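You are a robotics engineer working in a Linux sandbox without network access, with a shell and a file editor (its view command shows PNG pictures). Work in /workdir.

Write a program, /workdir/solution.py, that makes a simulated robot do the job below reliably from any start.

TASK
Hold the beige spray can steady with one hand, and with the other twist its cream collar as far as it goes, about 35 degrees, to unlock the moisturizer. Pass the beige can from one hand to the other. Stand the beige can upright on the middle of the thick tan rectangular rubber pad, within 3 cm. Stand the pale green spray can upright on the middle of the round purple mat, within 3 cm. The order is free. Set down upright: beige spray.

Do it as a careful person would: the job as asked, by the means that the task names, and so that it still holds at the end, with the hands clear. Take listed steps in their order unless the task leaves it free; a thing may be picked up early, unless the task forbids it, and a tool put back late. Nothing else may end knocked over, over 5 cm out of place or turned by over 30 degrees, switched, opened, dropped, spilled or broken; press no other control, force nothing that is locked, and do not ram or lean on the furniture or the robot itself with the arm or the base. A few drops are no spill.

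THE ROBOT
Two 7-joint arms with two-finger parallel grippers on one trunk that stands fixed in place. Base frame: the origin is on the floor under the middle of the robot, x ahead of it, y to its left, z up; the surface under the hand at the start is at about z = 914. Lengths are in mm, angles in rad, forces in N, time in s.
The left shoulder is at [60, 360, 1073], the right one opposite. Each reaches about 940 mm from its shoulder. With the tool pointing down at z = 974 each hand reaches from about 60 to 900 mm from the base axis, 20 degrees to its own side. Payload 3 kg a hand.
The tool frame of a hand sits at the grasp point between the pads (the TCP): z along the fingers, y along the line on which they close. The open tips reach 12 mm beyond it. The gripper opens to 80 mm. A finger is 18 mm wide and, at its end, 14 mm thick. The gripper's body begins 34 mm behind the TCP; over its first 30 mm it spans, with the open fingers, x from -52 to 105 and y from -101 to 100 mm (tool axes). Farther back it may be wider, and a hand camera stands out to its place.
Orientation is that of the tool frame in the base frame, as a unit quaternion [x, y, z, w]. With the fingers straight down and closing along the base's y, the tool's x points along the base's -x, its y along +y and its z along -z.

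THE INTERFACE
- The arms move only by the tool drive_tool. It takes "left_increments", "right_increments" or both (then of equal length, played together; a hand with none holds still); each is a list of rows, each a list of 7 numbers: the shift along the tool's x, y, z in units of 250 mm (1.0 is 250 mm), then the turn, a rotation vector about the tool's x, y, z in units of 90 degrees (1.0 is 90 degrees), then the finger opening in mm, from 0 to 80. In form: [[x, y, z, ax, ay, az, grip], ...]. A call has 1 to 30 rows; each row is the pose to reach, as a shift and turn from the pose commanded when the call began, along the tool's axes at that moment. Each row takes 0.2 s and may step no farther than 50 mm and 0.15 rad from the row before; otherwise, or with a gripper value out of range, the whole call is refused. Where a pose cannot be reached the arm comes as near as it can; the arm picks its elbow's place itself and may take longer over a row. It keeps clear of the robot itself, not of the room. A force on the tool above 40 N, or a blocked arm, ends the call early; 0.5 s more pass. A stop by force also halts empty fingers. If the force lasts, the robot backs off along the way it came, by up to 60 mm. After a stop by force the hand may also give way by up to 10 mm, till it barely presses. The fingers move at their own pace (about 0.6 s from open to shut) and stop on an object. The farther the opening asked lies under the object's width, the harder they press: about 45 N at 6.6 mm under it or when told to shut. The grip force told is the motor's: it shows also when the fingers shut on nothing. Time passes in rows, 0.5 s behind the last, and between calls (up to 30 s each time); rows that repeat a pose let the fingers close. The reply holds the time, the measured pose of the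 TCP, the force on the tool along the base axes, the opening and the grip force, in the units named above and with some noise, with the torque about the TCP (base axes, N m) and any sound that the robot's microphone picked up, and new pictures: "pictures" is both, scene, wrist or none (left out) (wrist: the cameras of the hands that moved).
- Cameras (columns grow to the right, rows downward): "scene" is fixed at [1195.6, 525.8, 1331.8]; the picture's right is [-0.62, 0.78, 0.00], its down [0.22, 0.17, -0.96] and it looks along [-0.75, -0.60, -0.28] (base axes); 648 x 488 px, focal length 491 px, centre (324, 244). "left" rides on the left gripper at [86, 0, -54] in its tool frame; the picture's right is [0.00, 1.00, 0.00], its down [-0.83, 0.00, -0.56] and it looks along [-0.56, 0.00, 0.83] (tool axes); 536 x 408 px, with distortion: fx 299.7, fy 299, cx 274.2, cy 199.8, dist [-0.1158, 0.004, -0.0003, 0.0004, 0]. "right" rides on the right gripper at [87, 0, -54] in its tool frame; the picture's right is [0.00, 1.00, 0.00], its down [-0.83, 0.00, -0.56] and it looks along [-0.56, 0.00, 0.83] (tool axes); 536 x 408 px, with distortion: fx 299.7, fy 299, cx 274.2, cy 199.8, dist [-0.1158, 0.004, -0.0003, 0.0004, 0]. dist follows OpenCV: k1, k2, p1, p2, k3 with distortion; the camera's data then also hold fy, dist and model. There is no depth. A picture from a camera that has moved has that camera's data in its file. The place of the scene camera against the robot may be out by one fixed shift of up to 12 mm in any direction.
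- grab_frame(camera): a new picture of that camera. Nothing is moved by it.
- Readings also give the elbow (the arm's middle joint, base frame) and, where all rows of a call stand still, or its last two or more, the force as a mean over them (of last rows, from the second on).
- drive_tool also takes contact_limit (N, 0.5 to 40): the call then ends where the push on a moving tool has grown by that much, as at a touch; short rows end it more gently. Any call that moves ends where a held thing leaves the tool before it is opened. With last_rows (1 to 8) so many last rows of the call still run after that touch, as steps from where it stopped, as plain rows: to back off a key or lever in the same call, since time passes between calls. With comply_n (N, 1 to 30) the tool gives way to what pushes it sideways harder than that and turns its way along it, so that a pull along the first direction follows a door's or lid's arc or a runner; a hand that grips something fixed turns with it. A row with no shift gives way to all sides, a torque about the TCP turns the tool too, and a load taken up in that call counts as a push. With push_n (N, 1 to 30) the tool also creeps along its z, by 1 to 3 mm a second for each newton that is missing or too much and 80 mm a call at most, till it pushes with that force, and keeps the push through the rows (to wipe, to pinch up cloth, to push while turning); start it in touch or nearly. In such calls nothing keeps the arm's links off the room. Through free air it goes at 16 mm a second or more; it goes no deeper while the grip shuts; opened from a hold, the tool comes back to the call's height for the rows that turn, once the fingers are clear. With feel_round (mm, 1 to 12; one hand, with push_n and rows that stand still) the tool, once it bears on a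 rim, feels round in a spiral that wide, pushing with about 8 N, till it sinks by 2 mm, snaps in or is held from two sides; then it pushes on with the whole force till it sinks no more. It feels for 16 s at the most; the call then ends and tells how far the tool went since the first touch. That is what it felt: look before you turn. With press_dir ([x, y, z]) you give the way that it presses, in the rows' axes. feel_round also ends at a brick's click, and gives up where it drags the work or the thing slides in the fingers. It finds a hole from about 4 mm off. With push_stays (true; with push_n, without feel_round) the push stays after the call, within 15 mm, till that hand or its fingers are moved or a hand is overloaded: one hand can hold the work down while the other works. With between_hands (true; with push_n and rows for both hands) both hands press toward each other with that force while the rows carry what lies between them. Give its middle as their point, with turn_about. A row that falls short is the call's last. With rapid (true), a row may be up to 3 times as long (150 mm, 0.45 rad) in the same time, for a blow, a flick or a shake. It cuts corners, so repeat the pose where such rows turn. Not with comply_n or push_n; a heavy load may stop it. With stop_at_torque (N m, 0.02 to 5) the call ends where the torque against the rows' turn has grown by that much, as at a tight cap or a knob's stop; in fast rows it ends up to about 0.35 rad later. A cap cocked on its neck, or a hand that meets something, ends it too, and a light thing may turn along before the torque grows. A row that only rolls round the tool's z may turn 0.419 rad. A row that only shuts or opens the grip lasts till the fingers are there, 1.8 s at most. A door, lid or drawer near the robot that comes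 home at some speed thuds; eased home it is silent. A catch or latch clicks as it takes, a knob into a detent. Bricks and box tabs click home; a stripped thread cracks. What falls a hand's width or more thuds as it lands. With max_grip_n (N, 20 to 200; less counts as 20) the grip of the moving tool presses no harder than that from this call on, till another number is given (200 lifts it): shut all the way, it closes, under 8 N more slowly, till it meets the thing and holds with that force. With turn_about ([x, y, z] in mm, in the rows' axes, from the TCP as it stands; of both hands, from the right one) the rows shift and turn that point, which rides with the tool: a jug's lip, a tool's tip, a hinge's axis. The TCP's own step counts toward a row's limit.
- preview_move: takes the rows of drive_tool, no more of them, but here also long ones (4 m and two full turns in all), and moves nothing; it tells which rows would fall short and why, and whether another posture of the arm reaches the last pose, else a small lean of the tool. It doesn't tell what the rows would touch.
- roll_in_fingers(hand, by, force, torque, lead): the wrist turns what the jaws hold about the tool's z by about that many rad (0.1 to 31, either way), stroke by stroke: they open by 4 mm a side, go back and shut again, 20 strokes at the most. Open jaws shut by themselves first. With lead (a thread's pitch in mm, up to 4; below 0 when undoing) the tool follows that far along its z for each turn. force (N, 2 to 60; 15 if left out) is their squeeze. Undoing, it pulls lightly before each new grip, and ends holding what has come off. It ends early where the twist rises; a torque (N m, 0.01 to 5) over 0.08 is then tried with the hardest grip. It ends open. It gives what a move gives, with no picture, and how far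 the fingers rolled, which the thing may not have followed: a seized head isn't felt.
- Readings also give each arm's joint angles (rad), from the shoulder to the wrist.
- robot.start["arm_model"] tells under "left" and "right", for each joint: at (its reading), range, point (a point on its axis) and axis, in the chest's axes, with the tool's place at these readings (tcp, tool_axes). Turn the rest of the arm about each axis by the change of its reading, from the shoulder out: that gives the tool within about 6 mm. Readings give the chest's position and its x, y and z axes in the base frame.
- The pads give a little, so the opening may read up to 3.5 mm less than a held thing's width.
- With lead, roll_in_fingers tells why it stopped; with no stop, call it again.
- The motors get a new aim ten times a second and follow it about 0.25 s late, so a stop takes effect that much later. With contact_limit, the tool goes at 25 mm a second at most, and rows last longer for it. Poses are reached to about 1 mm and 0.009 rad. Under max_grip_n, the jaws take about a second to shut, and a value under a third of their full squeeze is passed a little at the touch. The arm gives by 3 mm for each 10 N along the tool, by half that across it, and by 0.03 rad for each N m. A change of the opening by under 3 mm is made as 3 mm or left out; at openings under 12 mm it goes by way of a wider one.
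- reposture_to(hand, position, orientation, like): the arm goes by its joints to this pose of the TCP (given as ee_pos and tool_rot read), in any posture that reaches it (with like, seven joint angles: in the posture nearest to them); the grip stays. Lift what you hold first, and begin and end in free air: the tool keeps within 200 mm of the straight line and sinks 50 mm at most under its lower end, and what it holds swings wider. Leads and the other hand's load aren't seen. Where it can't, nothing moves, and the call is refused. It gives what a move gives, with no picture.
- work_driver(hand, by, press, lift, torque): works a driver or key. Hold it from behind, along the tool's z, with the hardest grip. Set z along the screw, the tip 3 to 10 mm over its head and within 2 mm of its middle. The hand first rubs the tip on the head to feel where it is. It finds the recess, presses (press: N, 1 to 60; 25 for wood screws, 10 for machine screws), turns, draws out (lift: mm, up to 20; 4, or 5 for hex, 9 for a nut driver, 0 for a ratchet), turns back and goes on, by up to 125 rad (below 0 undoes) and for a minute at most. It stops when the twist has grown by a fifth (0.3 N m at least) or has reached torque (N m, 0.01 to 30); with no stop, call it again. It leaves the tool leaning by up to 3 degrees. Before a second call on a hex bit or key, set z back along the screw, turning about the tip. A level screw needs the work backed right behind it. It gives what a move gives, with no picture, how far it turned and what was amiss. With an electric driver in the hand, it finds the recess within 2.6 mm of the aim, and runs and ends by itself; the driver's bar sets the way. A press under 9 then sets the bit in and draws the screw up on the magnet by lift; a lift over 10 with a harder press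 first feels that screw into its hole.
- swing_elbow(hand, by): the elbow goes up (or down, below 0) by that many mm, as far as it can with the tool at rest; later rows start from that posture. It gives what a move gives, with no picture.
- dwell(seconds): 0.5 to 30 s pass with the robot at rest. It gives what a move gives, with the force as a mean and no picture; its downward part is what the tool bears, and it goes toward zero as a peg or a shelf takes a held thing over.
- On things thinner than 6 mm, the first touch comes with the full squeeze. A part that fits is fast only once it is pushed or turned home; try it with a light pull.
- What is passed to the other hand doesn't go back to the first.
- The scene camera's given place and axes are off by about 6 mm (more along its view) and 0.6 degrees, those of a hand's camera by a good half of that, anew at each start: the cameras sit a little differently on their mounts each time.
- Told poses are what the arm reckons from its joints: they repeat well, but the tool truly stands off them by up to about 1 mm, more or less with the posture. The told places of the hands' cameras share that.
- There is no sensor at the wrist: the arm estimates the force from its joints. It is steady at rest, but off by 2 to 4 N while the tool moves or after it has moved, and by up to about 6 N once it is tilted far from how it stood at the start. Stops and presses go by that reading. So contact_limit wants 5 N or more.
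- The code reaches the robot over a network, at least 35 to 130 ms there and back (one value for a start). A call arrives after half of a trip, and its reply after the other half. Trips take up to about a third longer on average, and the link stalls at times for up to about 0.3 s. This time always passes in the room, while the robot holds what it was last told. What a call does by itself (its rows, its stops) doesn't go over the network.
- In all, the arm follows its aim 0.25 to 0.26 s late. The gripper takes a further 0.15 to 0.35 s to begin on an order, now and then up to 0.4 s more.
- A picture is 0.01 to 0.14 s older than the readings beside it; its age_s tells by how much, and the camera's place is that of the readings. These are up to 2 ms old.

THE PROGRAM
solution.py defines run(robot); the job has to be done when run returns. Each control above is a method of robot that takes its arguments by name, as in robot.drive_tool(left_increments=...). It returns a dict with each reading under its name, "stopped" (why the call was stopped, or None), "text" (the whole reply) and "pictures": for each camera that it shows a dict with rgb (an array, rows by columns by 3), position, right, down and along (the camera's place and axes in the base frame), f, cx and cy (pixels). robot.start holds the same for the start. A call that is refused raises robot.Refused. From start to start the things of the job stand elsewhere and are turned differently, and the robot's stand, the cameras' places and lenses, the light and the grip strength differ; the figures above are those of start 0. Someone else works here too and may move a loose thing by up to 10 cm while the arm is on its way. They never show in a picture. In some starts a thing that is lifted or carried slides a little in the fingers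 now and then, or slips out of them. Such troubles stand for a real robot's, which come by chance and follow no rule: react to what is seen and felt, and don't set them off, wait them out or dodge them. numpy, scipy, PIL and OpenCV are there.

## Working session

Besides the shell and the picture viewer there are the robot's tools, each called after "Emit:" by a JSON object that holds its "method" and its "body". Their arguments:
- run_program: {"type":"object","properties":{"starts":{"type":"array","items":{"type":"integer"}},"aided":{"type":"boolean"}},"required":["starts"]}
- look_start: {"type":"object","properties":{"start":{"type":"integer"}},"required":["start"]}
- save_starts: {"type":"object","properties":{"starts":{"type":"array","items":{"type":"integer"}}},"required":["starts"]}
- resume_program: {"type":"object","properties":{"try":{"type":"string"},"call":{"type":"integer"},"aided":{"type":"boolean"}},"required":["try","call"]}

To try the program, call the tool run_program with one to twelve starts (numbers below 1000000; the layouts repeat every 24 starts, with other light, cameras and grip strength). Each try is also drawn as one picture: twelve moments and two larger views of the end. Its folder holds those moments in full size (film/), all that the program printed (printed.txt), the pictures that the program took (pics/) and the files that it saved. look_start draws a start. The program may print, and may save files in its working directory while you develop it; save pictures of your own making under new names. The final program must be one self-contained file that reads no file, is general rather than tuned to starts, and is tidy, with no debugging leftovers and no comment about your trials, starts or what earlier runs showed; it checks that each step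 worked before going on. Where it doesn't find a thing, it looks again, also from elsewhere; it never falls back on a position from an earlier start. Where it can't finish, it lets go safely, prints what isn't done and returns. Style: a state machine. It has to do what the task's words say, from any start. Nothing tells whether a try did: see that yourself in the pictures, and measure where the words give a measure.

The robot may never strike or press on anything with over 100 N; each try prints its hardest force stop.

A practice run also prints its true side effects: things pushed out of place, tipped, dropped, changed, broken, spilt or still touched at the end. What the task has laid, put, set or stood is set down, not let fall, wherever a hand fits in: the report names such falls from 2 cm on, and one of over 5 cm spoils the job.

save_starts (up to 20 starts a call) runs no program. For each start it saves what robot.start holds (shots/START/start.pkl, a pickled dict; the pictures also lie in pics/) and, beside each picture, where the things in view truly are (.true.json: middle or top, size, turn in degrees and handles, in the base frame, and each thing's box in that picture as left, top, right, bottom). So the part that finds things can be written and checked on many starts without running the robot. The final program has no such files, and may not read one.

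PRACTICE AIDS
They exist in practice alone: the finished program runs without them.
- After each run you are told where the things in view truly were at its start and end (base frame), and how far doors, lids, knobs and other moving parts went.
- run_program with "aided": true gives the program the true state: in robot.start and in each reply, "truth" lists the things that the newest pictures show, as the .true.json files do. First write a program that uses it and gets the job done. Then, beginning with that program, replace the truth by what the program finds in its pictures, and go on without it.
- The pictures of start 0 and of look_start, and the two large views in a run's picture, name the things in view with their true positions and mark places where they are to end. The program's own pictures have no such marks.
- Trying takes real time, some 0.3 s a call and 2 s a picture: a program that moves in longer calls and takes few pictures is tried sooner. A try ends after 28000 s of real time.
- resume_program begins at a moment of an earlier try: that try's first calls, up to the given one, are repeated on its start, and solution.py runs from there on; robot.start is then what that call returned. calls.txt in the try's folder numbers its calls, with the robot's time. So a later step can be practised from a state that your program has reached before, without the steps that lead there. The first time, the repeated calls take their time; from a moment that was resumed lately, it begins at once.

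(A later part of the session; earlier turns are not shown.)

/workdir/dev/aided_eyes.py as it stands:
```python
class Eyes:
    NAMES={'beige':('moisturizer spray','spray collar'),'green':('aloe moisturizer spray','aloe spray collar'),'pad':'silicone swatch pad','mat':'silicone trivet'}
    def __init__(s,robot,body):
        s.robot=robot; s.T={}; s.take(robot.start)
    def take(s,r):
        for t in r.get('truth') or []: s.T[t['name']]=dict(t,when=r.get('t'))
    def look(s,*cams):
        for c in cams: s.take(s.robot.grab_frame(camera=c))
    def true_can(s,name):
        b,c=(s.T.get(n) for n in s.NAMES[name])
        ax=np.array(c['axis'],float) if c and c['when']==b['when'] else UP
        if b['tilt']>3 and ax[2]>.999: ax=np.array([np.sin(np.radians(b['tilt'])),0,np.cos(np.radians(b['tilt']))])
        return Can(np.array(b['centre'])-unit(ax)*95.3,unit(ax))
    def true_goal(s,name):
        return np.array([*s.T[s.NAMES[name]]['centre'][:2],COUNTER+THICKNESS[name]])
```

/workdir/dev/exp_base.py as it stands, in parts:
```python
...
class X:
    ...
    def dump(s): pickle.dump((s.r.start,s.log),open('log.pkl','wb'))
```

Emit:
{"method": "run_program", "body": {"starts": [0,1,2,3], "aided": true}}

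```text
start 0: the program ran to its end; ended at 99 s after 69 calls; force stops 0; side effects: none; picture: runs/004_start0/film.png
truly, at the start (base frame, mm): moisturizer spray middle [413.0, -273.0, 1009.0], turned -36.0 degrees; spray collar middle [413.0, -273.0, 1111.0], turned to 0.0 degrees (shut 0.0, open 35.0); silicone swatch pad middle [361.0, -64.0, 920.0], turned 90.0 degrees; aloe moisturizer spray middle [741.0, 257.0, 1009.0], turned -155.0 degrees; silicone trivet middle [788.0, 108.0, 918.0], turned -147.0 degrees; spray button middle [413.0, -273.0, 1126.0], slid to -0.0 (shut 0.0, open 4.0)
truly, at the end (base frame, mm): moisturizer spray middle [362.0, -63.0, 1021.0], turned -54.0 degrees; spray collar middle [362.0, -63.0, 1123.0], turned to 35.0 degrees (shut 0.0, open 35.0); silicone swatch pad middle [361.0, -64.0, 920.0], turned 90.0 degrees; aloe moisturizer spray middle [788.0, 109.0, 1018.0], turned -165.0 degrees; silicone trivet middle [788.0, 108.0, 918.0], turned -147.0 degrees; spray button middle [362.0, -63.0, 1138.0], slid to -0.0 (shut 0.0, open 4.0)
truly, parts that move: spray collar turns from 0 (shut) to 35 (open) degrees: 0 at the start, 0 to 35 on the way, 35 at the end; spray button slides from 0 (shut) to 4 (open) mm: -0 at the start, -0 to -0 on the way, -0 at the end; aloe spray collar turns from 0 (shut) to 35 (open) degrees: 0 at the start, 0 to 0 on the way, 0 at the end; aloe spray button slides from 0 (shut) to 4 (open) mm: -0 at the start, -0 to -0 on the way, -0 at the end; dishwasher start button slides from 0 (shut) to 2 (open) mm: -0 at the start, -0 to -0 on the way, -0 at the end
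STATE grasp beige 37.6
  t 39.6 held 51.1 [-110.5   -0.3   10.7] [ 1.    0.   -0.07] F [-2.69  0.16 -0.03]
STATE carry beige 39.6
carry ease 1.0
  t 41.7 held 51.1 [-110.8   -0.3   10.5] [ 1.    0.   -0.07] F [-1.7  1.1 -3.5]
  t 45.4 held 51.1 [-111.2    0.1   11. ] [ 1.    0.   -0.07] F [-2.8  1.2 -1.8]
STATE twist beige 45.4
go left [ 361.  -64. 1220.] heading 102.0 ease 0.94
  t 49.2 held 51.1 [-111.2   -0.    11.1] [ 1.    0.   -0.07] F [-3.9  1.2 -2.3]
collar width 32.6 [0.94 0.41 0.25] [-0.02  0.15  0.07] [-0.02 -0.02 -0.17]
  turned 9.8 None [-0.06  0.14 -0.02] [ 0.   -0.07 -0.09] [ 0.3  0.6 -0.4] None
  turned 20.0 None [-0.05  0.    0.01] [-0.02 -0.01 -0.1 ] [0.5 0.3 0.2] None
  turned 29.8 None [-0.04 -0.04 -0.01] [-0.04 -0.04 -0.13] [-0.2 -0.1  1. ] None
   [call 44] 61.3 ['heard: click', 'stopped in row 12 (left hand): the torque grew by the amount asked; the commanded pose is now the measured one'] stopped in row 12 (left hand): the torque grew by the amount asked; the commanded pose is now the measured one
  turned 36.7 stopped in row 12 (left hand): the torque grew by the amount asked; the commanded pose is now the measured one [-0.17  0.17 -0.03] [ 0.06 -0.15 -0.05] [ 0.9  0.6 -0.5] click
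  t 64.3 held 51.1 [-111.2    0.2   10.8] [ 1.   -0.   -0.07] F [-2.5  0.9 -1.8]
STATE hand_over beige 64.3
  t 65.9 held 51.1 [-110.8   -0.7   11.5] [ 1.    0.01 -0.08] F [-2.4  0.1 -3.3]
go left [ 383.   67. 1035.] heading 260.0 ease 0.76
  t 72.4 held 51.1 [-110.9   -0.7   11.6] [ 1.    0.01 -0.08] F [-2.   0.8 -3.3]
both hold 51.1 [ 1.53  2.8  -1.45] [-3.31  1.29 -3.15]
  t 80.6 held 51.1 [-71.9   0.3   6.7] [ 1.   -0.01 -0.06] F [ 1.   2.5 -1.9]
STATE set_down beige 80.6
  t 82.2 held 51.1 [-71.   -0.3   7.6] [ 1.   -0.01 -0.06] F [0.3 3.7 0.5]
   [call 61] 85.0 ["stopped in row 11 (left hand): the force on the tool changed by as much as was asked; the commanded pose now lies on the row's line, as far along as the tool got"] stopped in row 11 (left hand): the force on the tool changed by as much as was asked; the commanded pose now lies on the row's line, as far along as the tool got
touch stopped in row 11 (left hand): the force on the tool changed by as much as was asked; the commanded pose now lies on the row's line, as far along as the tool got [0.2 0.1 0.8] [-0.3  2.5  0.7]
STATE withdraw None 88.3
go left [ 380.  200. 1400.] heading 180.0 ease 1.0
go right [ 380. -250. 1400.] heading 180.0 ease 1.0
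STATE survey None 99.2
STATE choose None 99.2

start 1: the program ran to its end; ended at 102 s after 69 calls; force stops 0; side effects: none; picture: runs/004_start1/film.png
truly, at the start (base frame, mm): moisturizer spray middle [493.0, -320.0, 1009.0], turned -159.0 degrees; spray collar middle [493.0, -320.0, 1111.0], turned to 0.0 degrees (shut 0.0, open 35.0); silicone swatch pad middle [424.0, -82.0, 920.0], turned 90.0 degrees; aloe moisturizer spray middle [514.0, 67.0, 1009.0], turned 48.0 degrees; silicone trivet middle [755.0, 235.0, 918.0], turned 28.0 degrees; spray button middle [493.0, -320.0, 1126.0], slid to -0.0 (shut 0.0, open 4.0); aloe spray button middle [514.0, 67.0, 1126.0], slid to -0.0 (shut 0.0, open 4.0); aloe spray collar middle [514.0, 67.0, 1111.0], turned to 0.0 degrees (shut 0.0, open 35.0)
truly, at the end (base frame, mm): moisturizer spray middle [424.0, -82.0, 1021.0], turned -140.0 degrees; spray collar middle [424.0, -82.0, 1123.0], turned to 35.0 degrees (shut 0.0, open 35.0); silicone swatch pad middle [424.0, -82.0, 920.0], turned 90.0 degrees; aloe moisturizer spray middle [756.0, 235.0, 1018.0], turned 86.0 degrees; silicone trivet middle [755.0, 235.0, 918.0], turned 28.0 degrees; spray button middle [424.0, -82.0, 1138.0], slid to -0.0 (shut 0.0, open 4.0)
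truly, parts that move: spray collar turns from 0 (shut) to 35 (open) degrees: 0 at the start, 0 to 35 on the way, 35 at the end; spray button slides from 0 (shut) to 4 (open) mm: -0 at the start, -0 to -0 on the way, -0 at the end; aloe spray button slides from 0 (shut) to 4 (open) mm: -0 at the start, -0 to -0 on the way, -0 at the end; aloe spray collar turns from 0 (shut) to 35 (open) degrees: 0 at the start, 0 to 0 on the way, 0 at the end
ige 40.3
  t 42.0 held 51.2 [-110.7   -1.1   10.7] [ 1.    0.01 -0.07] F [ 0.54 -2.38 -0.15]
STATE carry beige 42.0
carry ease 1.0
  t 44.3 held 51.2 [-111.6   -0.6   10.8] [ 1.    0.01 -0.07] F [ 3.  -0.8 -4.6]
  t 48.3 held 51.2 [-110.8   -1.    10.4] [ 1.    0.01 -0.08] F [ 3.9 -2.8 -2. ]
STATE twist beige 48.3
go left [ 427.  -82. 1222.] heading 102.0 ease 0.91
  t 52.2 held 51.2 [-110.7   -0.9   10.9] [ 1.    0.01 -0.08] F [ 3.3 -0.7 -2.8]
collar width 32.0 [-0.89  1.04 -1.63] [-0.21  0.07 -0.08] [ 0.01 -0.06  0.38]
  turned 9.8 None [-0.33 -0.05  0.06] [-0.01 -0.07  0.26] [-0.9  2.3 -1.3] None
  turned 19.9 None [-0.08 -0.05  0.03] [ 0.07 -0.14  0.21] [ 0.8  0.9 -0.8] None
  turned 30.1 None [-0.22 -0.01  0.01] [ 0.04 -0.1   0.23] [ 0.5  1.1 -0.3] None
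   [call 44] 63.5 ['heard: click', 'stopped in row 10 (left hand): the torque grew by the amount asked; the commanded pose is now the measured one'] stopped in row 10 (left hand): the torque grew by the amount asked; the commanded pose is now the measured one
  turned 35.5 stopped in row 10 (left hand): the torque grew by the amount asked; the commanded pose is now the measured one [-0.21  0.02  0.02] [-0.05 -0.11  0.24] [ 0.   1.6 -0.7] click
  t 66.5 held 51.2 [-111.6   -0.6   10.8] [ 1.    0.01 -0.08] F [ 2.9 -0.3 -2.2]
STATE hand_over beige 66.5
  t 68.1 held 51.2 [-111.4   -1.1   10.6] [ 1.    0.01 -0.07] F [ 2.1 -0.7 -1.1]
go left [ 446.   48. 1037.] heading 260.0 ease 0.79
  t 75.2 held 51.2 [-111.4   -1.2   10.3] [ 1.    0.01 -0.07] F [ 2.  -0.3 -1.9]
both hold 51.5 [-1.07 -2.49 -0.78] [ 0.11 -0.17 -1.77]
  t 83.3 held 51.5 [-71.8   0.1   6.9] [ 1.   -0.01 -0.07] F [-3.1 -2.1  0.1]
STATE set_down beige 83.3
  t 84.9 held 51.5 [-71.7   0.7   7.2] [ 1.   -0.01 -0.07] F [-2.5 -1.7 -0.9]
   [call 61] 87.6 ["stopped in row 10 (left hand): the force on the tool changed by as much as was asked; the commanded pose now lies on the row's line, as far along as the tool got"] stopped in row 10 (left hand): the force on the tool changed by as much as was asked; the commanded pose now lies on the row's line, as far along as the tool got
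touch stopped in row 10 (left hand): the force on the tool changed by as much as was asked; the commanded pose now lies on the row's line, as far along as the tool got [-0.  -0.2  0.5] [-1.6 -1.3  0.4]
STATE withdraw None 91.0
go left [ 380.  200. 1400.] heading 180.0 ease 1.0
go right [ 380. -250. 1400.] heading 180.0 ease 1.0
STATE survey None 101.3
STATE choose None 101.3

start 2: the program ran to its end; ended at 100 s after 69 calls; force stops 0; side effects: none; picture: runs/004_start2/film.png
truly, at the start (base frame, mm): moisturizer spray middle [293.0, -107.0, 1009.0], turned 84.0 degrees; spray collar middle [293.0, -107.0, 1111.0], turned to 0.0 degrees (shut 0.0, open 35.0); silicone swatch pad middle [439.0, 13.0, 920.0], turned 135.0 degrees; aloe moisturizer spray middle [545.0, 117.0, 1009.0], turned 149.0 degrees; silicone trivet middle [735.0, 289.0, 918.0], turned 62.0 degrees; aloe spray button middle [545.0, 117.0, 1126.0], slid to -0.0 (shut 0.0, open 4.0); spray button middle [293.0, -107.0, 1126.0], slid to -0.0 (shut 0.0, open 4.0); aloe spray collar middle [545.0, 117.0, 1111.0], turned to 0.0 degrees (shut 0.0, open 35.0)
truly, at the end (base frame, mm): moisturizer spray middle [439.0, 13.0, 1021.0], turned 31.0 degrees; spray collar middle [439.0, 13.0, 1123.0], turned to 35.0 degrees (shut 0.0, open 35.0); silicone swatch pad middle [439.0, 13.0, 920.0], turned 135.0 degrees; aloe moisturizer spray middle [735.0, 289.0, 1018.0], turned -175.0 degrees; silicone trivet middle [735.0, 289.0, 918.0], turned 62.0 degrees; spray button middle [439.0, 13.0, 1138.0], slid to -0.0 (shut 0.0, open 4.0)
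truly, parts that move: spray collar turns from 0 (shut) to 35 (open) degrees: 0 at the start, 0 to 35 on the way, 35 at the end; aloe spray button slides from 0 (shut) to 4 (open) mm: -0 at the start, -0 to -0 on the way, -0 at the end; spray button slides from 0 (shut) to 4 (open) mm: -0 at the start, -0 to -0 on the way, -0 at the end; aloe spray collar turns from 0 (shut) to 35 (open) degrees: 0 at the start, 0 to 0 on the way, 0 at the end
ose_in beige 34.9
STATE grasp beige 38.5
  t 40.3 held 51.4 [-110.5   -0.4   11.5] [ 1.    0.   -0.08] F [ 0.73 -2.67 -0.17]
STATE carry beige 40.3
carry ease 1.0
  t 42.4 held 51.4 [-110.7    0.    11.7] [ 1.    0.   -0.08] F [ 1.1 -2.7 -3.3]
  t 45.6 held 51.4 [-110.9   -0.8   11.8] [ 1.    0.   -0.08] F [-0.5 -3.7 -1. ]
STATE twist beige 45.6
go left [ 441.   14. 1220.] heading 102.0 ease 0.89
  t 49.5 held 51.4 [-110.9   -0.6   12. ] [ 1.    0.   -0.08] F [ 1.2 -3.9 -3.1]
collar width 32.9 [ 0.61 -0.36  0.93] [ 0.2   0.05 -0.01] [0.06 0.3  0.01]
  turned 9.8 None [0.21 0.12 0.05] [0.03 0.32 0.03] [0.7 0.  0.6] None
  turned 19.8 None [ 0.05  0.18 -0.05] [0.05 0.35 0.04] [ 0.1  0.2 -0.5] None
  turned 30.3 None [0.15 0.07 0.23] [0.05 0.34 0.01] [0.2 0.2 0. ] None
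   [call 44] 62.2 ['heard: click', 'stopped in row 9 (left hand): the torque grew by the amount asked; the commanded pose is now the measured one'] stopped in row 9 (left hand): the torque grew by the amount asked; the commanded pose is now the measured one
  turned 35.3 stopped in row 9 (left hand): the torque grew by the amount asked; the commanded pose is now the measured one [0.18 0.02 0.08] [-0.07  0.24  0.13] [ 0.7 -0.4  0. ] click
  t 65.0 held 51.4 [-111.    -0.5   12.2] [ 1.    0.   -0.08] F [ 1.5 -2.8 -2.2]
STATE hand_over beige 65.0
  t 66.6 held 51.4 [-111.4   -1.    12.7] [ 1.    0.01 -0.08] F [-0.4 -3.4 -1.1]
go left [ 460.  144. 1035.] heading 260.0 ease 0.75
  t 73.3 held 51.4 [-111.5   -1.1   12.4] [ 1.    0.01 -0.08] F [-0.5 -3.6 -1.9]
both hold 51.4 [ 1.93 -0.46  1.64] [-1.44 -4.53 -0.91]
  t 81.9 held 51.3 [-71.7   0.8   7. ] [ 1.   -0.   -0.07] F [ 0.3 -1.   2.3]
STATE set_down beige 81.9
  t 83.4 held 51.3 [-72.3   0.7   7.3] [ 1.   -0.   -0.07] F [-0.8 -1.2  3.3]
   [call 61] 86.0 ["stopped in row 10 (left hand): the force on the tool changed by as much as was asked; the commanded pose now lies on the row's line, as far along as the tool got"] stopped in row 10 (left hand): the force on the tool changed by as much as was asked; the commanded pose now lies on the row's line, as far along as the tool got
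touch stopped in row 10 (left hand): the force on the tool changed by as much as was asked; the commanded pose now lies on the row's line, as far along as the tool got [-0.2  0.3 -0.4] [-0.8 -2.   3.7]
STATE withdraw None 89.3
go left [ 380.  200. 1400.] heading 180.0 ease 1.0
go right [ 380. -250. 1400.] heading 180.0 ease 1.0
STATE survey None 99.6
STATE choose None 99.6

start 3: the program ran to its end; ended at 99 s after 69 calls; force stops 0; side effects: none; picture: runs/004_start3/film.png
truly, at the start (base frame, mm): moisturizer spray middle [467.0, -248.0, 1009.0], turned 101.0 degrees; spray collar middle [467.0, -248.0, 1111.0], turned to 0.0 degrees (shut 0.0, open 35.0); silicone swatch pad middle [486.0, 12.0, 920.0], turned -172.0 degrees; aloe moisturizer spray middle [682.0, 275.0, 1009.0], turned 79.0 degrees; silicone trivet middle [825.0, 457.0, 918.0], turned -32.0 degrees; spray button middle [467.0, -248.0, 1126.0], slid to -0.0 (shut 0.0, open 4.0); aloe spray button middle [682.0, 275.0, 1126.0], slid to -0.0 (shut 0.0, open 4.0); aloe spray collar middle [682.0, 275.0, 1111.0], turned to 0.0 degrees (shut 0.0, open 35.0)
truly, at the end (base frame, mm): moisturizer spray middle [487.0, 13.0, 1021.0], turned 96.0 degrees; spray collar middle [487.0, 13.0, 1123.0], turned to 35.0 degrees (shut 0.0, open 35.0); silicone swatch pad middle [486.0, 12.0, 920.0], turned -172.0 degrees; aloe moisturizer spray middle [825.0, 457.0, 1018.0], turned 94.0 degrees; silicone trivet middle [825.0, 457.0, 918.0], turned -32.0 degrees; spray button middle [487.0, 13.0, 1138.0], slid to -0.0 (shut 0.0, open 4.0)
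truly, parts that move: spray collar turns from 0 (shut) to 35 (open) degrees: 0 at the start, 0 to 35 on the way, 35 at the end; spray button slides from 0 (shut) to 4 (open) mm: -0 at the start, -0 to -0 on the way, -0 at the end; aloe spray button slides from 0 (shut) to 4 (open) mm: -0 at the start, -0 to -0 on the way, -0 at the end; aloe spray collar turns from 0 (shut) to 35 (open) degrees: 0 at the start, 0 to 0 on the way, 0 at the end
asp beige 38.6
  t 40.3 held 51.4 [-110.6    0.2   10.3] [ 1.   -0.   -0.07] F [ 0.07  1.97 -0.57]
STATE carry beige 40.3
carry ease 1.0
  t 42.3 held 51.4 [-111.3   -0.1    9.7] [ 1.   -0.   -0.07] F [-1.5  3.3 -2.4]
  t 46.5 held 51.4 [-110.7    0.4   10.9] [ 1.   -0.   -0.07] F [-1.2  1.5 -1.5]
STATE twist beige 46.5
go left [ 486.   10. 1222.] heading 102.0 ease 0.94
  t 50.3 held 51.4 [-110.8    0.3   10.5] [ 1.   -0.   -0.08] F [ 1.8  1.9 -2.6]
collar width 32.8 [ 1.   -1.45  0.35] [ 0.06 -0.06  0.02] [ 0.16 -0.25  0.06]
  turned 9.8 None [ 0.06 -0.34 -0.18] [ 0.12 -0.25  0.11] [-0.1 -1.6  0.1] None
  turned 20.2 None [-0.01 -0.21 -0.28] [ 0.14 -0.26  0.11] [-0.7 -2.3 -0.6] None
  turned 30.0 None [-0.07 -0.2  -0.08] [ 0.05 -0.37 -0.05] [ 2.2 -0.8 -0.5] None
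   [call 44] 62.1 ['heard: click', 'stopped in row 11 (left hand): the torque grew by the amount asked; the commanded pose is now the measured one'] stopped in row 11 (left hand): the torque grew by the amount asked; the commanded pose is now the measured one
  turned 36.1 stopped in row 11 (left hand): the torque grew by the amount asked; the commanded pose is now the measured one [-0.07 -0.32 -0.13] [ 0.05 -0.42  0.01] [-0.1 -0.5  0.1] click
  t 65.0 held 51.4 [-110.9    0.5   10.1] [ 1.   -0.   -0.07] F [ 1.   2.3 -0.7]
STATE hand_over beige 65.0
  t 66.6 held 51.4 [-111.3   -0.1    9.7] [ 1.    0.   -0.07] F [0.7 3.7 1.7]
go left [ 508.  141. 1038.] heading 260.0 ease 0.8
  t 73.0 held 51.4 [-111.2   -0.2   10. ] [ 1.    0.   -0.07] F [ 1.3  1.5 -2.1]
both hold 51.5 [ 2.59 -0.58 -1.8 ] [ 1.47  2.14 -2.24]
  t 81.0 held 51.5 [-70.8   0.3   7.5] [ 1.    0.   -0.08] F [ 3.6 -1.7 -2.1]
STATE set_down beige 81.0
  t 82.6 held 51.5 [-71.1  -0.1   7.2] [ 1.    0.   -0.08] F [ 3.1 -0.8 -1.7]
   [call 61] 85.3 ["stopped in row 11 (left hand): the force on the tool changed by as much as was asked; the commanded pose now lies on the row's line, as far along as the tool got"] stopped in row 11 (left hand): the force on the tool changed by as much as was asked; the commanded pose now lies on the row's line, as far along as the tool got
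touch stopped in row 11 (left hand): the force on the tool changed by as much as was asked; the commanded pose now lies on the row's line, as far along as the tool got [ 1.7  0.5 -0.2] [ 3.6 -1.2 -0.4]
STATE withdraw None 88.6
go left [ 380.  200. 1400.] heading 180.0 ease 1.0
go right [ 380. -250. 1400.] heading 180.0 ease 1.0
STATE survey None 98.8
STATE choose None 98.8
```

```bash
cd /workdir/dev; cat > devwrap.py <<'E'


import pickle as _pickle, io as _io, contextlib as _ctx
_run=run
class _Tap:
    def __init__(s,r): s._r=r; s._log=[]; s.start=r.start; s.Refused=r.Refused
    def __getattr__(s,n):
        f=getattr(s._r,n)
        def g(**k):
            r=f(**k); s._log.append((n,k,r))
            if r.get('heard') or r.get('stopped'): print('   [call %d]'%len(s._log),r.get('t'),r.get('heard'),r.get('stopped'))
            return r
        return g
def run(robot):
    np.set_printoptions(precision=2,suppress=True,linewidth=170)
    t=_Tap(robot); b=_io.StringIO()
    try:
        with _ctx.redirect_stdout(b): _run(t)
    finally:
        for n,k,r in t._log:
            for p in (r.get('pictures') or {}).values(): p['rgb']=cv2.imencode('.png',p['rgb'])[1]
        _pickle.dump((robot.start,t._log),open('log.pkl','wb')); open('trace.txt','w').write(b.getvalue())
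        for l in b.getvalue().split('\n'):
            if l.startswith(('TROUBLE','MOVED','lying','Trouble','Not done','Done','Note')): print(l[:170])
E
cat src/00_head.py aided_eyes.py src/20_kin.py src/30_motion.py src/40_job.py devwrap.py > ../solution.py; du -sh ../runs/*; df -h /workdir | tail -1
```

```text
41M	../runs/003_start0
37M	../runs/004_start0
36M	../runs/004_start1
37M	../runs/004_start2
36M	../runs/004_start3
/dev/vda        252G  1.7G   80G   3% /
```

Emit:
{"method": "run_program", "body": {"starts": [4,5,6,7,8,9,10,11,12,13,14,15], "aided": true}}

```text
start 4: the program ran to its end; ended at 101 s after 69 calls; force stops 0; side effects: none; picture: runs/005_start4/film.png
truly, at the start (base frame, mm): moisturizer spray middle [410.0, -206.0, 1009.0], turned -166.0 degrees; spray collar middle [410.0, -206.0, 1111.0], turned to 0.0 degrees (shut 0.0, open 35.0); silicone swatch pad middle [523.0, -54.0, 920.0], turned -129.0 degrees; aloe moisturizer spray middle [612.0, 189.0, 1009.0], turned -89.0 degrees; silicone trivet middle [768.0, 221.0, 918.0], turned 99.0 degrees; spray button middle [410.0, -206.0, 1126.0], slid to -0.0 (shut 0.0, open 4.0); aloe spray button middle [612.0, 189.0, 1126.0], slid to -0.0 (shut 0.0, open 4.0); aloe spray collar middle [612.0, 189.0, 1111.0], turned to 0.0 degrees (shut 0.0, open 35.0)
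truly, at the end (base frame, mm): moisturizer spray middle [523.0, -54.0, 1021.0], turned 165.0 degrees; spray collar middle [523.0, -54.0, 1123.0], turned to 35.0 degrees (shut 0.0, open 35.0); silicone swatch pad middle [523.0, -54.0, 920.0], turned -129.0 degrees; aloe moisturizer spray middle [768.0, 221.0, 1018.0], turned -68.0 degrees; silicone trivet middle [768.0, 221.0, 918.0], turned 99.0 degrees; spray button middle [523.0, -54.0, 1138.0], slid to -0.0 (shut 0.0, open 4.0)
truly, parts that move: spray collar turns from 0 (shut) to 35 (open) degrees: 0 at the start, 0 to 35 on the way, 35 at the end; spray button slides from 0 (shut) to 4 (open) mm: -0 at the start, -0 to -0 on the way, -0 at the end; aloe spray button slides from 0 (shut) to 4 (open) mm: -0 at the start, -0 to -0 on the way, -0 at the end; aloe spray collar turns from 0 (shut) to 35 (open) degrees: 0 at the start, 0 to 0 on the way, 0 at the end

start 5: the program ran to its end; ended at 110 s after 75 calls; force stops 0; side effects: jar gripper was pushed out of place; swatch pad was pushed out of place; picture: runs/005_start5/film.png
truly, at the start (base frame, mm): moisturizer spray middle [342.0, -196.0, 1009.0], turned 53.0 degrees; spray collar middle [342.0, -196.0, 1111.0], turned to 0.0 degrees (shut 0.0, open 35.0); silicone swatch pad middle [525.0, 7.0, 920.0], turned -168.0 degrees; aloe moisturizer spray middle [717.0, 208.0, 1009.0], turned 159.0 degrees; silicone trivet middle [839.0, 276.0, 918.0], turned -140.0 degrees; spray button middle [342.0, -196.0, 1126.0], slid to -0.0 (shut 0.0, open 4.0); aloe spray button middle [717.0, 208.0, 1126.0], slid to -0.0 (shut 0.0, open 4.0); aloe spray collar middle [717.0, 208.0, 1111.0], turned to 0.0 degrees (shut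 0.0, open 35.0)
truly, at the end (base frame, mm): moisturizer spray middle [594.0, 54.0, 1021.0], turned 28.0 degrees; spray collar middle [594.0, 54.0, 1123.0], turned to 0.0 degrees (shut 0.0, open 35.0); silicone swatch pad middle [594.0, 55.0, 920.0], turned -156.0 degrees; aloe moisturizer spray middle [899.0, 310.0, 1018.0], turned -174.0 degrees; silicone trivet middle [899.0, 310.0, 918.0], turned -141.0 degrees; spray button middle [594.0, 54.0, 1138.0], slid to -0.0 (shut 0.0, open 4.0)
truly, parts that move: spray collar turns from 0 (shut) to 35 (open) degrees: 0 at the start, 0 to 0 on the way, 0 at the end; spray button slides from 0 (shut) to 4 (open) mm: -0 at the start, -0 to -0 on the way, -0 at the end; aloe spray button slides from 0 (shut) to 4 (open) mm: -0 at the start, -0 to -0 on the way, -0 at the end; aloe spray collar turns from 0 (shut) to 35 (open) degrees: 0 at the start, 0 to 0 on the way, 0 at the end; dishwasher start button slides from 0 (shut) to 2 (open) mm: -0 at the start, -0 to -0 on the way, -0 at the end
MOVED goal 68.96375859826666
MOVED goal 84.0535543567314

start 6: the program ran to its end; ended at 101 s after 69 calls; force stops 0; side effects: none; picture: runs/005_start6/film.png
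truly, at the start (base frame, mm): moisturizer spray middle [409.0, -305.0, 1009.0], turned 132.0 degrees; spray collar middle [409.0, -305.0, 1111.0], turned to 0.0 degrees (shut 0.0, open 35.0); silicone swatch pad middle [392.0, -68.0, 920.0], turned 49.0 degrees; aloe moisturizer spray middle [796.0, 35.0, 1009.0], turned -102.0 degrees; silicone trivet middle [655.0, 268.0, 918.0], turned 107.0 degrees; spray button middle [409.0, -305.0, 1126.0], slid to -0.0 (shut 0.0, open 4.0)
truly, at the end (base frame, mm): moisturizer spray middle [393.0, -68.0, 1021.0], turned 134.0 degrees; spray collar middle [393.0, -68.0, 1123.0], turned to 35.0 degrees (shut 0.0, open 35.0); silicone swatch pad middle [392.0, -68.0, 920.0], turned 48.0 degrees; aloe moisturizer spray middle [655.0, 269.0, 1018.0], turned -102.0 degrees; silicone trivet middle [655.0, 268.0, 918.0], turned 107.0 degrees; spray button middle [393.0, -68.0, 1138.0], slid to -0.0 (shut 0.0, open 4.0); aloe spray button middle [655.0, 269.0, 1135.0], slid to -0.0 (shut 0.0, open 4.0); aloe spray collar middle [655.0, 269.0, 1120.0], turned to 0.0 degrees (shut 0.0, open 35.0)
truly, parts that move: spray collar turns from 0 (shut) to 35 (open) degrees: 0 at the start, 0 to 35 on the way, 35 at the end; spray button slides from 0 (shut) to 4 (open) mm: -0 at the start, -0 to -0 on the way, -0 at the end; aloe spray collar turns from 0 (shut) to 35 (open) degrees: 0 at the start, 0 to 0 on the way, 0 at the end; aloe spray button slides from 0 (shut) to 4 (open) mm: -0 at the start, -0 to -0 on the way, -0 at the end; peninsula drawer slides from 0 (shut) to 390 (open) mm: 0 at the start, 0 to 0 on the way, 0 at the end

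start 7: the program ran to its end; ended at 108 s after 70 calls; force stops 0; side effects: none; picture: runs/005_start7/film.png
truly, at the start (base frame, mm): moisturizer spray middle [442.0, -224.0, 1009.0], turned -126.0 degrees; spray collar middle [442.0, -224.0, 1111.0], turned to 0.0 degrees (shut 0.0, open 35.0); silicone swatch pad middle [547.0, 154.0, 920.0], turned -49.0 degrees; aloe moisturizer spray middle [786.0, 226.0, 1009.0], turned 58.0 degrees; silicone trivet middle [682.0, 325.0, 918.0], turned -91.0 degrees; spray button middle [442.0, -224.0, 1126.0], slid to -0.0 (shut 0.0, open 4.0); aloe spray button middle [786.0, 226.0, 1126.0], slid to -0.0 (shut 0.0, open 4.0); aloe spray collar middle [786.0, 226.0, 1111.0], turned to 0.0 degrees (shut 0.0, open 35.0)
truly, at the end (base frame, mm): moisturizer spray middle [546.0, 155.0, 1021.0], turned -150.0 degrees; spray collar middle [546.0, 155.0, 1123.0], turned to 35.0 degrees (shut 0.0, open 35.0); silicone swatch pad middle [547.0, 154.0, 920.0], turned -49.0 degrees; aloe moisturizer spray middle [682.0, 326.0, 1018.0], turned 51.0 degrees; silicone trivet middle [682.0, 325.0, 918.0], turned -91.0 degrees; spray button middle [546.0, 155.0, 1138.0], slid to -0.0 (shut 0.0, open 4.0); aloe spray button middle [682.0, 326.0, 1135.0], slid to -0.0 (shut 0.0, open 4.0); aloe spray collar middle [682.0, 326.0, 1120.0], turned to 0.0 degrees (shut 0.0, open 35.0)
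truly, parts that move: spray collar turns from 0 (shut) to 35 (open) degrees: 0 at the start, 0 to 35 on the way, 35 at the end; spray button slides from 0 (shut) to 4 (open) mm: -0 at the start, -0 to -0 on the way, -0 at the end; aloe spray button slides from 0 (shut) to 4 (open) mm: -0 at the start, -0 to -0 on the way, -0 at the end; aloe spray collar turns from 0 (shut) to 35 (open) degrees: 0 at the start, 0 to 0 on the way, 0 at the end

start 8: the program ran to its end; ended at 101 s after 69 calls; force stops 0; side effects: none; picture: runs/005_start8/film.png
truly, at the start (base frame, mm): moisturizer spray middle [351.0, -148.0, 1009.0], turned -178.0 degrees; spray collar middle [351.0, -148.0, 1111.0], turned to 0.0 degrees (shut 0.0, open 35.0); silicone swatch pad middle [479.0, 73.0, 920.0], turned 160.0 degrees; aloe moisturizer spray middle [718.0, 217.0, 1009.0], turned -173.0 degrees; silicone trivet middle [926.0, 448.0, 918.0], turned -151.0 degrees; spray button middle [351.0, -148.0, 1126.0], slid to -0.0 (shut 0.0, open 4.0)
truly, at the end (base frame, mm): moisturizer spray middle [479.0, 73.0, 1021.0], turned 141.0 degrees; spray collar middle [479.0, 73.0, 1123.0], turned to 35.0 degrees (shut 0.0, open 35.0); silicone swatch pad middle [479.0, 73.0, 920.0], turned 160.0 degrees; aloe moisturizer spray middle [926.0, 448.0, 1018.0], turned -140.0 degrees; silicone trivet middle [926.0, 448.0, 918.0], turned -151.0 degrees; spray button middle [479.0, 73.0, 1137.0], slid to -0.0 (shut 0.0, open 4.0)
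truly, parts that move: spray collar turns from 0 (shut) to 35 (open) degrees: 0 at the start, 0 to 35 on the way, 35 at the end; spray button slides from 0 (shut) to 4 (open) mm: -0 at the start, -0 to -0 on the way, -0 at the end; aloe spray collar turns from 0 (shut) to 35 (open) degrees: 0 at the start, 0 to 0 on the way, 0 at the end; aloe spray button slides from 0 (shut) to 4 (open) mm: -0 at the start, -0 to -0 on the way, -0 at the end

start 9: the program ran to its end; ended at 48 s after 31 calls; force stops 0; side effects: spray can aloe tipped; jar gripper on the floor; spray can aloe on the floor; jar gripper was pushed out of place; spray can aloe was dropped, not set down; picture: runs/005_start9/film.png
truly, at the start (base frame, mm): moisturizer spray middle [445.0, -272.0, 1009.0], turned 77.0 degrees; spray collar middle [445.0, -272.0, 1111.0], turned to 0.0 degrees (shut 0.0, open 35.0); silicone swatch pad middle [499.0, -53.0, 920.0], turned 27.0 degrees; aloe moisturizer spray middle [731.0, 85.0, 1009.0], turned 71.0 degrees; silicone trivet middle [628.0, 178.0, 918.0], turned -114.0 degrees; spray button middle [445.0, -272.0, 1126.0], slid to -0.0 (shut 0.0, open 4.0)
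truly, at the end (base frame, mm): moisturizer spray middle [445.0, -272.0, 1009.0], turned 77.0 degrees; spray collar middle [445.0, -272.0, 1111.0], turned to 0.0 degrees (shut 0.0, open 35.0); silicone swatch pad middle [499.0, -53.0, 920.0], turned 27.0 degrees; aloe moisturizer spray middle [-45.0, 1303.0, 26.0], turned -108.0 degrees; silicone trivet middle [-69.0, 866.0, 4.0], turned -122.0 degrees; spray button middle [445.0, -272.0, 1126.0], slid to -0.0 (shut 0.0, open 4.0)
truly, parts that move: spray collar turns from 0 (shut) to 35 (open) degrees: 0 at the start, 0 to 0 on the way, 0 at the end; spray button slides from 0 (shut) to 4 (open) mm: -0 at the start, -0 to -0 on the way, -0 at the end; aloe spray collar turns from 0 (shut) to 35 (open) degrees: 0 at the start, 0 to 0 on the way, 0 at the end; aloe spray button slides from 0 (shut) to 4 (open) mm: -0 at the start, -0 to -0 on the way, -0 at the end
MOVED goal 145.67086187704115
MOVED goal 834.4159634139318
lying Can(foot=array([-140.3, 1303. ,   26. ]), axis=array([1., 0., 0.]))

start 10: the program ran to its end; ended at 104 s after 69 calls; force stops 0; side effects: none; picture: runs/005_start10/film.png
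truly, at the start (base frame, mm): moisturizer spray middle [414.0, -158.0, 1009.0], turned 17.0 degrees; spray collar middle [414.0, -158.0, 1111.0], turned to 0.0 degrees (shut 0.0, open 35.0); silicone swatch pad middle [528.0, 148.0, 920.0], turned -147.0 degrees; aloe moisturizer spray middle [808.0, 131.0, 1009.0], turned -163.0 degrees; silicone trivet middle [823.0, 321.0, 918.0], turned -92.0 degrees; spray button middle [414.0, -158.0, 1126.0], slid to -0.0 (shut 0.0, open 4.0)
truly, at the end (base frame, mm): moisturizer spray middle [528.0, 148.0, 1021.0], turned -17.0 degrees; spray collar middle [528.0, 148.0, 1123.0], turned to 35.0 degrees (shut 0.0, open 35.0); silicone swatch pad middle [528.0, 148.0, 920.0], turned -147.0 degrees; aloe moisturizer spray middle [823.0, 322.0, 1018.0], turned -149.0 degrees; silicone trivet middle [823.0, 321.0, 918.0], turned -92.0 degrees; spray button middle [528.0, 148.0, 1138.0], slid to -0.0 (shut 0.0, open 4.0)
truly, parts that move: spray collar turns from 0 (shut) to 35 (open) degrees: 0 at the start, 0 to 35 on the way, 35 at the end; spray button slides from 0 (shut) to 4 (open) mm: -0 at the start, -0 to -0 on the way, -0 at the end; aloe spray collar turns from 0 (shut) to 35 (open) degrees: 0 at the start, 0 to 0 on the way, 0 at the end; aloe spray button slides from 0 (shut) to 4 (open) mm: -0 at the start, -0 to -0 on the way, -0 at the end; peninsula drawer slides from 0 (shut) to 390 (open) mm: 0 at the start, 0 to 0 on the way, 0 at the end

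start 11: the program ran to its end; ended at 105 s after 70 calls; force stops 0; side effects: none; picture: runs/005_start11/film.png
truly, at the start (base frame, mm): moisturizer spray middle [500.0, -271.0, 1009.0], turned 30.0 degrees; spray collar middle [500.0, -271.0, 1111.0], turned to 0.0 degrees (shut 0.0, open 35.0); silicone swatch pad middle [547.0, 52.0, 920.0], turned 154.0 degrees; aloe moisturizer spray middle [899.0, 20.0, 1009.0], turned -30.0 degrees; silicone trivet middle [667.0, 241.0, 918.0], turned -138.0 degrees; spray button middle [500.0, -271.0, 1126.0], slid to -0.0 (shut 0.0, open 4.0)
truly, at the end (base frame, mm): moisturizer spray middle [547.0, 53.0, 1021.0], turned 29.0 degrees; spray collar middle [547.0, 53.0, 1123.0], turned to 35.0 degrees (shut 0.0, open 35.0); silicone swatch pad middle [547.0, 52.0, 920.0], turned 154.0 degrees; aloe moisturizer spray middle [666.0, 240.0, 1018.0], turned 11.0 degrees; silicone trivet middle [667.0, 241.0, 918.0], turned -138.0 degrees; spray button middle [547.0, 53.0, 1138.0], slid to -0.0 (shut 0.0, open 4.0); aloe spray button middle [666.0, 240.0, 1135.0], slid to -0.0 (shut 0.0, open 4.0); aloe spray collar middle [666.0, 240.0, 1120.0], turned to 0.0 degrees (shut 0.0, open 35.0)
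truly, parts that move: spray collar turns from 0 (shut) to 35 (open) degrees: 0 at the start, 0 to 35 on the way, 35 at the end; spray button slides from 0 (shut) to 4 (open) mm: -0 at the start, -0 to -0 on the way, -0 at the end; aloe spray collar turns from 0 (shut) to 35 (open) degrees: 0 at the start, 0 to 0 on the way, 0 at the end; aloe spray button slides from 0 (shut) to 4 (open) mm: -0 at the start, -0 to -0 on the way, -0 at the end

start 12: the program ran to its end; ended at 102 s after 70 calls; force stops 0; side effects: none; picture: runs/005_start12/film.png
truly, at the start (base frame, mm): moisturizer spray middle [332.0, 56.0, 1009.0], turned 3.0 degrees; spray collar middle [332.0, 56.0, 1111.0], turned to 0.0 degrees (shut 0.0, open 35.0); silicone swatch pad middle [593.0, 194.0, 920.0], turned -102.0 degrees; aloe moisturizer spray middle [786.0, 107.0, 1009.0], turned 62.0 degrees; silicone trivet middle [907.0, 392.0, 918.0], turned -102.0 degrees; spray button middle [332.0, 56.0, 1126.0], slid to -0.0 (shut 0.0, open 4.0); aloe spray button middle [786.0, 107.0, 1126.0], slid to -0.0 (shut 0.0, open 4.0); aloe spray collar middle [786.0, 107.0, 1111.0], turned to 0.0 degrees (shut 0.0, open 35.0)
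truly, at the end (base frame, mm): moisturizer spray middle [593.0, 194.0, 1021.0], turned -53.0 degrees; spray collar middle [593.0, 194.0, 1123.0], turned to 35.0 degrees (shut 0.0, open 35.0); silicone swatch pad middle [593.0, 194.0, 920.0], turned -103.0 degrees; aloe moisturizer spray middle [907.0, 392.0, 1018.0], turned 98.0 degrees; silicone trivet middle [907.0, 392.0, 918.0], turned -102.0 degrees; spray button middle [593.0, 194.0, 1137.0], slid to -0.0 (shut 0.0, open 4.0)
truly, parts that move: spray collar turns from 0 (shut) to 35 (open) degrees: 0 at the start, 0 to 35 on the way, 35 at the end; spray button slides from 0 (shut) to 4 (open) mm: -0 at the start, -0 to -0 on the way, -0 at the end; aloe spray button slides from 0 (shut) to 4 (open) mm: -0 at the start, -0 to -0 on the way, -0 at the end; aloe spray collar turns from 0 (shut) to 35 (open) degrees: 0 at the start, 0 to 0 on the way, 0 at the end

start 13: the program ran to its end; ended at 105 s after 69 calls; force stops 0; side effects: none; picture: runs/005_start13/film.png
truly, at the start (base frame, mm): moisturizer spray middle [422.0, -269.0, 1009.0], turned -96.0 degrees; spray collar middle [422.0, -269.0, 1111.0], turned to 0.0 degrees (shut 0.0, open 35.0); silicone swatch pad middle [389.0, -4.0, 920.0], turned -30.0 degrees; aloe moisturizer spray middle [880.0, 103.0, 1009.0], turned 93.0 degrees; silicone trivet middle [687.0, 182.0, 918.0], turned 128.0 degrees; spray button middle [422.0, -269.0, 1126.0], slid to -0.0 (shut 0.0, open 4.0)
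truly, at the end (base frame, mm): moisturizer spray middle [389.0, -3.0, 1021.0], turned -100.0 degrees; spray collar middle [389.0, -3.0, 1123.0], turned to 35.0 degrees (shut 0.0, open 35.0); silicone swatch pad middle [389.0, -4.0, 920.0], turned -30.0 degrees; aloe moisturizer spray middle [687.0, 182.0, 1018.0], turned 125.0 degrees; silicone trivet middle [687.0, 182.0, 918.0], turned 128.0 degrees; spray button middle [389.0, -3.0, 1138.0], slid to -0.0 (shut 0.0, open 4.0); aloe spray button middle [687.0, 182.0, 1135.0], slid to -0.0 (shut 0.0, open 4.0); aloe spray collar middle [687.0, 182.0, 1120.0], turned to 0.0 degrees (shut 0.0, open 35.0)
truly, parts that move: spray collar turns from 0 (shut) to 35 (open) degrees: 0 at the start, 0 to 35 on the way, 35 at the end; spray button slides from 0 (shut) to 4 (open) mm: -0 at the start, -0 to -0 on the way, -0 at the end; aloe spray collar turns from 0 (shut) to 35 (open) degrees: 0 at the start, 0 to 0 on the way, 0 at the end; aloe spray button slides from 0 (shut) to 4 (open) mm: -0 at the start, -0 to -0 on the way, -0 at the end; peninsula drawer slides from 0 (shut) to 390 (open) mm: 0 at the start, 0 to 0 on the way, 0 at the end

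start 14: the program ran to its end; ended at 99 s after 69 calls; force stops 0; side effects: none; picture: runs/005_start14/film.png
truly, at the start (base frame, mm): moisturizer spray middle [381.0, -223.0, 1009.0], turned -63.0 degrees; spray collar middle [381.0, -223.0, 1111.0], turned to 0.0 degrees (shut 0.0, open 35.0); silicone swatch pad middle [441.0, 16.0, 920.0], turned 176.0 degrees; aloe moisturizer spray middle [566.0, 185.0, 1009.0], turned 51.0 degrees; silicone trivet middle [686.0, 253.0, 918.0], turned 82.0 degrees; spray button middle [381.0, -223.0, 1126.0], slid to -0.0 (shut 0.0, open 4.0); aloe spray button middle [566.0, 185.0, 1126.0], slid to -0.0 (shut 0.0, open 4.0); aloe spray collar middle [566.0, 185.0, 1111.0], turned to 0.0 degrees (shut 0.0, open 35.0)
truly, at the end (base frame, mm): moisturizer spray middle [442.0, 16.0, 1021.0], turned -91.0 degrees; spray collar middle [442.0, 16.0, 1123.0], turned to 35.0 degrees (shut 0.0, open 35.0); silicone swatch pad middle [441.0, 16.0, 920.0], turned 176.0 degrees; aloe moisturizer spray middle [686.0, 253.0, 1018.0], turned 75.0 degrees; silicone trivet middle [686.0, 253.0, 918.0], turned 82.0 degrees; spray button middle [442.0, 16.0, 1138.0], slid to -0.0 (shut 0.0, open 4.0); aloe spray button middle [686.0, 253.0, 1135.0], slid to -0.0 (shut 0.0, open 4.0); aloe spray collar middle [686.0, 253.0, 1120.0], turned to 0.0 degrees (shut 0.0, open 35.0)
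truly, parts that move: spray collar turns from 0 (shut) to 35 (open) degrees: 0 at the start, 0 to 35 on the way, 35 at the end; spray button slides from 0 (shut) to 4 (open) mm: -0 at the start, -0 to -0 on the way, -0 at the end; aloe spray button slides from 0 (shut) to 4 (open) mm: -0 at the start, -0 to -0 on the way, -0 at the end; aloe spray collar turns from 0 (shut) to 35 (open) degrees: 0 at the start, 0 to 0 on the way, 0 at the end; dishwasher start button slides from 0 (shut) to 2 (open) mm: -0 at the start, -0 to -0 on the way, -0 at the end

start 15: the program ran to its end; ended at 108 s after 69 calls; force stops 0; side effects: none; picture: runs/005_start15/film.png
truly, at the start (base frame, mm): moisturizer spray middle [572.0, -270.0, 1009.0], turned -167.0 degrees; spray collar middle [572.0, -270.0, 1111.0], turned to 0.0 degrees (shut 0.0, open 35.0); silicone swatch pad middle [390.0, -108.0, 920.0], turned 122.0 degrees; aloe moisturizer spray middle [620.0, 187.0, 1009.0], turned 71.0 degrees; silicone trivet middle [902.0, 32.0, 918.0], turned 133.0 degrees; spray button middle [572.0, -270.0, 1126.0], slid to -0.0 (shut 0.0, open 4.0); aloe spray button middle [620.0, 187.0, 1126.0], slid to -0.0 (shut 0.0, open 4.0); aloe spray collar middle [620.0, 187.0, 1111.0], turned to 0.0 degrees (shut 0.0, open 35.0)
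truly, at the end (base frame, mm): moisturizer spray middle [391.0, -107.0, 1021.0], turned -152.0 degrees; spray collar middle [391.0, -107.0, 1123.0], turned to 35.0 degrees (shut 0.0, open 35.0); silicone swatch pad middle [390.0, -108.0, 920.0], turned 122.0 degrees; aloe moisturizer spray middle [903.0, 32.0, 1018.0], turned 37.0 degrees; silicone trivet middle [902.0, 32.0, 918.0], turned 133.0 degrees; spray button middle [391.0, -107.0, 1138.0], slid to -0.0 (shut 0.0, open 4.0)
truly, parts that move: spray collar turns from 0 (shut) to 35 (open) degrees: 0 at the start, 0 to 35 on the way, 35 at the end; spray button slides from 0 (shut) to 4 (open) mm: -0 at the start, -0 to -0 on the way, -0 at the end; aloe spray button slides from 0 (shut) to 4 (open) mm: -0 at the start, -0 to -0 on the way, -0 at the end; aloe spray collar turns from 0 (shut) to 35 (open) degrees: 0 at the start, 0 to 0 on the way, 0 at the end
```

```bash
cd /workdir/runs; cat 005_start9/trace.txt | cut -c1-170; echo; cat 005_start5/trace.txt | cut -c1-170 | head -48
```

```text
STATE survey None 0.0
STATE choose None 0.0
STATE approach green 0.0
go left [ 713.  216. 1023.] heading -82.0 ease 1.0
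STATE close_in green 5.7
STATE grasp green 9.1
  t 11.0 held 51.2 [-99.1   0.   10.1] [ 1.    0.   -0.07] F [ 0.32  0.97 -1.43]
STATE carry green 11.0
carry ease 1.0
  t 13.8 held 49.3 [-140.8    2.9   12.5] [ 1.   -0.02 -0.06] F [ 0.3 -0.2 -1.5]
   [call 11] 16.5 thud None
  t 16.5 held 49.3 [-140.     7.5   16.2] [ 0.99 -0.07 -0.08] F [-0.2 -0.7  2.8]
STATE set_down green 16.5
MOVED goal 145.67086187704115
STATE carry green 16.5
carry ease 1.0
   [call 13] 18.5 thud, thud None
  t 18.5 held 49.3 [-140.4    6.9   16.6] [ 0.99 -0.07 -0.08] F [ 0.   0.2 -4.6]
  t 21.3 held 49.3 [-140.3    1.5   22.6] [ 0.99 -0.01 -0.14] F [-0.4  0.1 -2.9]
STATE set_down green 21.3
MOVED goal 834.4159634139318
STATE carry green 21.3
carry ease 1.0
  t 22.4 held 49.3 [-139.9    1.6   21.9] [ 0.99 -0.01 -0.14] F [-1.   0.2 -3.1]
  t 34.3 held 48.4 [-144.3    0.9   22. ] [ 0.99 -0.01 -0.13] F [-0.7  0.4 -2.5]
STATE set_down green 34.3
  t 35.8 held 48.4 [-144.6    0.5   23. ] [ 0.99 -0.01 -0.13] F [-0.8  0.7 -2.8]
touch None [-1.  -1.3 -5.9] [ 0.   1.3 -2. ]
   [call 25] 39.9 thud, thud, thud None
STATE withdraw None 42.1
go left [ 380.  200. 1400.] heading 180.0 ease 1.0
STATE survey None 47.5
STATE choose None 47.5
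lying Can(foot=array([-140.3, 1303. ,   26. ]), axis=array([1., 0., 0.]))

STATE survey None 0.0
STATE choose None 0.0
STATE approach green 0.0
go left [ 678.  334. 1023.] heading -73.0 ease 1.0
STATE close_in green 7.0
STATE grasp green 10.9
  t 12.8 held 51.1 [-99.2   0.3   9.6] [ 1.    0.   -0.07] F [ 2.49  3.81 -1.29]
STATE carry green 12.8
carry ease 1.0
  t 15.0 held 51.1 [-99.4   0.9   9.7] [ 1.   -0.01 -0.07] F [ 0.7  1.3 -2.8]
  t 17.8 held 50.3 [-139.    14.9   12.8] [ 0.99 -0.11 -0.1 ] F [1.8 1.6 0. ]
STATE set_down green 17.8
MOVED goal 68.96375859826666
STATE carry green 17.8
carry ease 1.0
  t 19.8 held 49.9 [-138.9   14.    13.2] [ 0.99 -0.11 -0.1 ] F [ 2.   0.6 -5.1]
  t 22.0 held 49.9 [-139.8   14.1   13.6] [ 0.99 -0.11 -0.1 ] F [ 0.8  1.4 -2. ]
STATE set_down green 22.0
  t 23.9 held 49.9 [-139.8   14.4   12.8] [ 0.99 -0.11 -0.1 ] F [ 2.9  0.6 -2.1]
   [call 19] 26.5 None stopped in row 9 (left hand): the force on the tool changed by as much as was asked; the commanded pose now lies on the row's line, as far along as
touch stopped in row 9 (left hand): the force on the tool changed by as much as was asked; the commanded pose now lies on the row's line, as far along as the tool got [-0
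STATE withdraw None 29.9
go left [ 380.  200. 1400.] heading 180.0 ease 1.0
STATE survey None 36.0
STATE choose None 36.0
STATE approach beige 36.0
go right [ 436. -289. 1035.] heading 135.0 ease 1.0
STATE close_in beige 40.8
STATE grasp beige 44.6
  t 46.8 held 51.1 [-111.     0.6   10.6] [ 1.   -0.   -0.07] F [-1.48  0.33  0.33]
STATE carry beige 46.8
carry ease 1.0
  t 49.0 held 51.1 [-110.7   -0.    11. ] [ 1.   -0.   -0.07] F [-3.3  1.2 -2.4]
  t 53.5 held 49.1 [-152.9  -23.9    1.2] [0.99 0.16 0.  ] F [-7.1 -1.8  6.9]
STATE twist beige 53.5
go left [ 538.   24. 1179.] heading 90.0 ease 0.12
  t 58.0 held 48.8 [-152.8  -23.6    2.8] [ 0.99  0.16 -0.  ] F [-5.3 -1.3  6. ]
collar width 33.5 [-2.11  4.57  5.6 ] [-0.51 -0.11  0.02] [-0.1   0.48 -0.11]
   [call 45] 63.9 None stopped in row 2 (left hand): the torque grew by the amount asked; the commanded pose is now the measured one
  turned 0.8 stopped in row 2 (left hand): the torque grew by the amount asked; the commanded pose is now the measured one [-0.38  0.12  0.  ] [-0.15 -0.09 -0.15] [-0.3  
  t 67.1 held 48.8 [-153.   -22.5    0.5] [0.99 0.16 0.01] F [-2.9  0.2  2. ]
STATE hand_over beige 67.1
  t 68.9 held 48.0 [-153.8  -18.7    6.1] [ 0.99  0.13 -0.03] F [-3.9 -0.7  1.5]
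go left [ 534.  120. 1017.] heading 260.0 ease 0.42
  t 77.8 held 47.6 [-154.1  -17.4    5.9] [ 0.99  0.12 -0.02] F [-5.5 -0.8  1.8]
both hold 53.4 [11.86 -0.44  0.8 ] [-13.22  -1.18   2.77]
  t 88.0 held 53.4 [-90.1  10.9   7.8] [ 0.99 -0.12 -0.06] F [2.2 0.7 1.9]
STATE set_down beige 88.0
```

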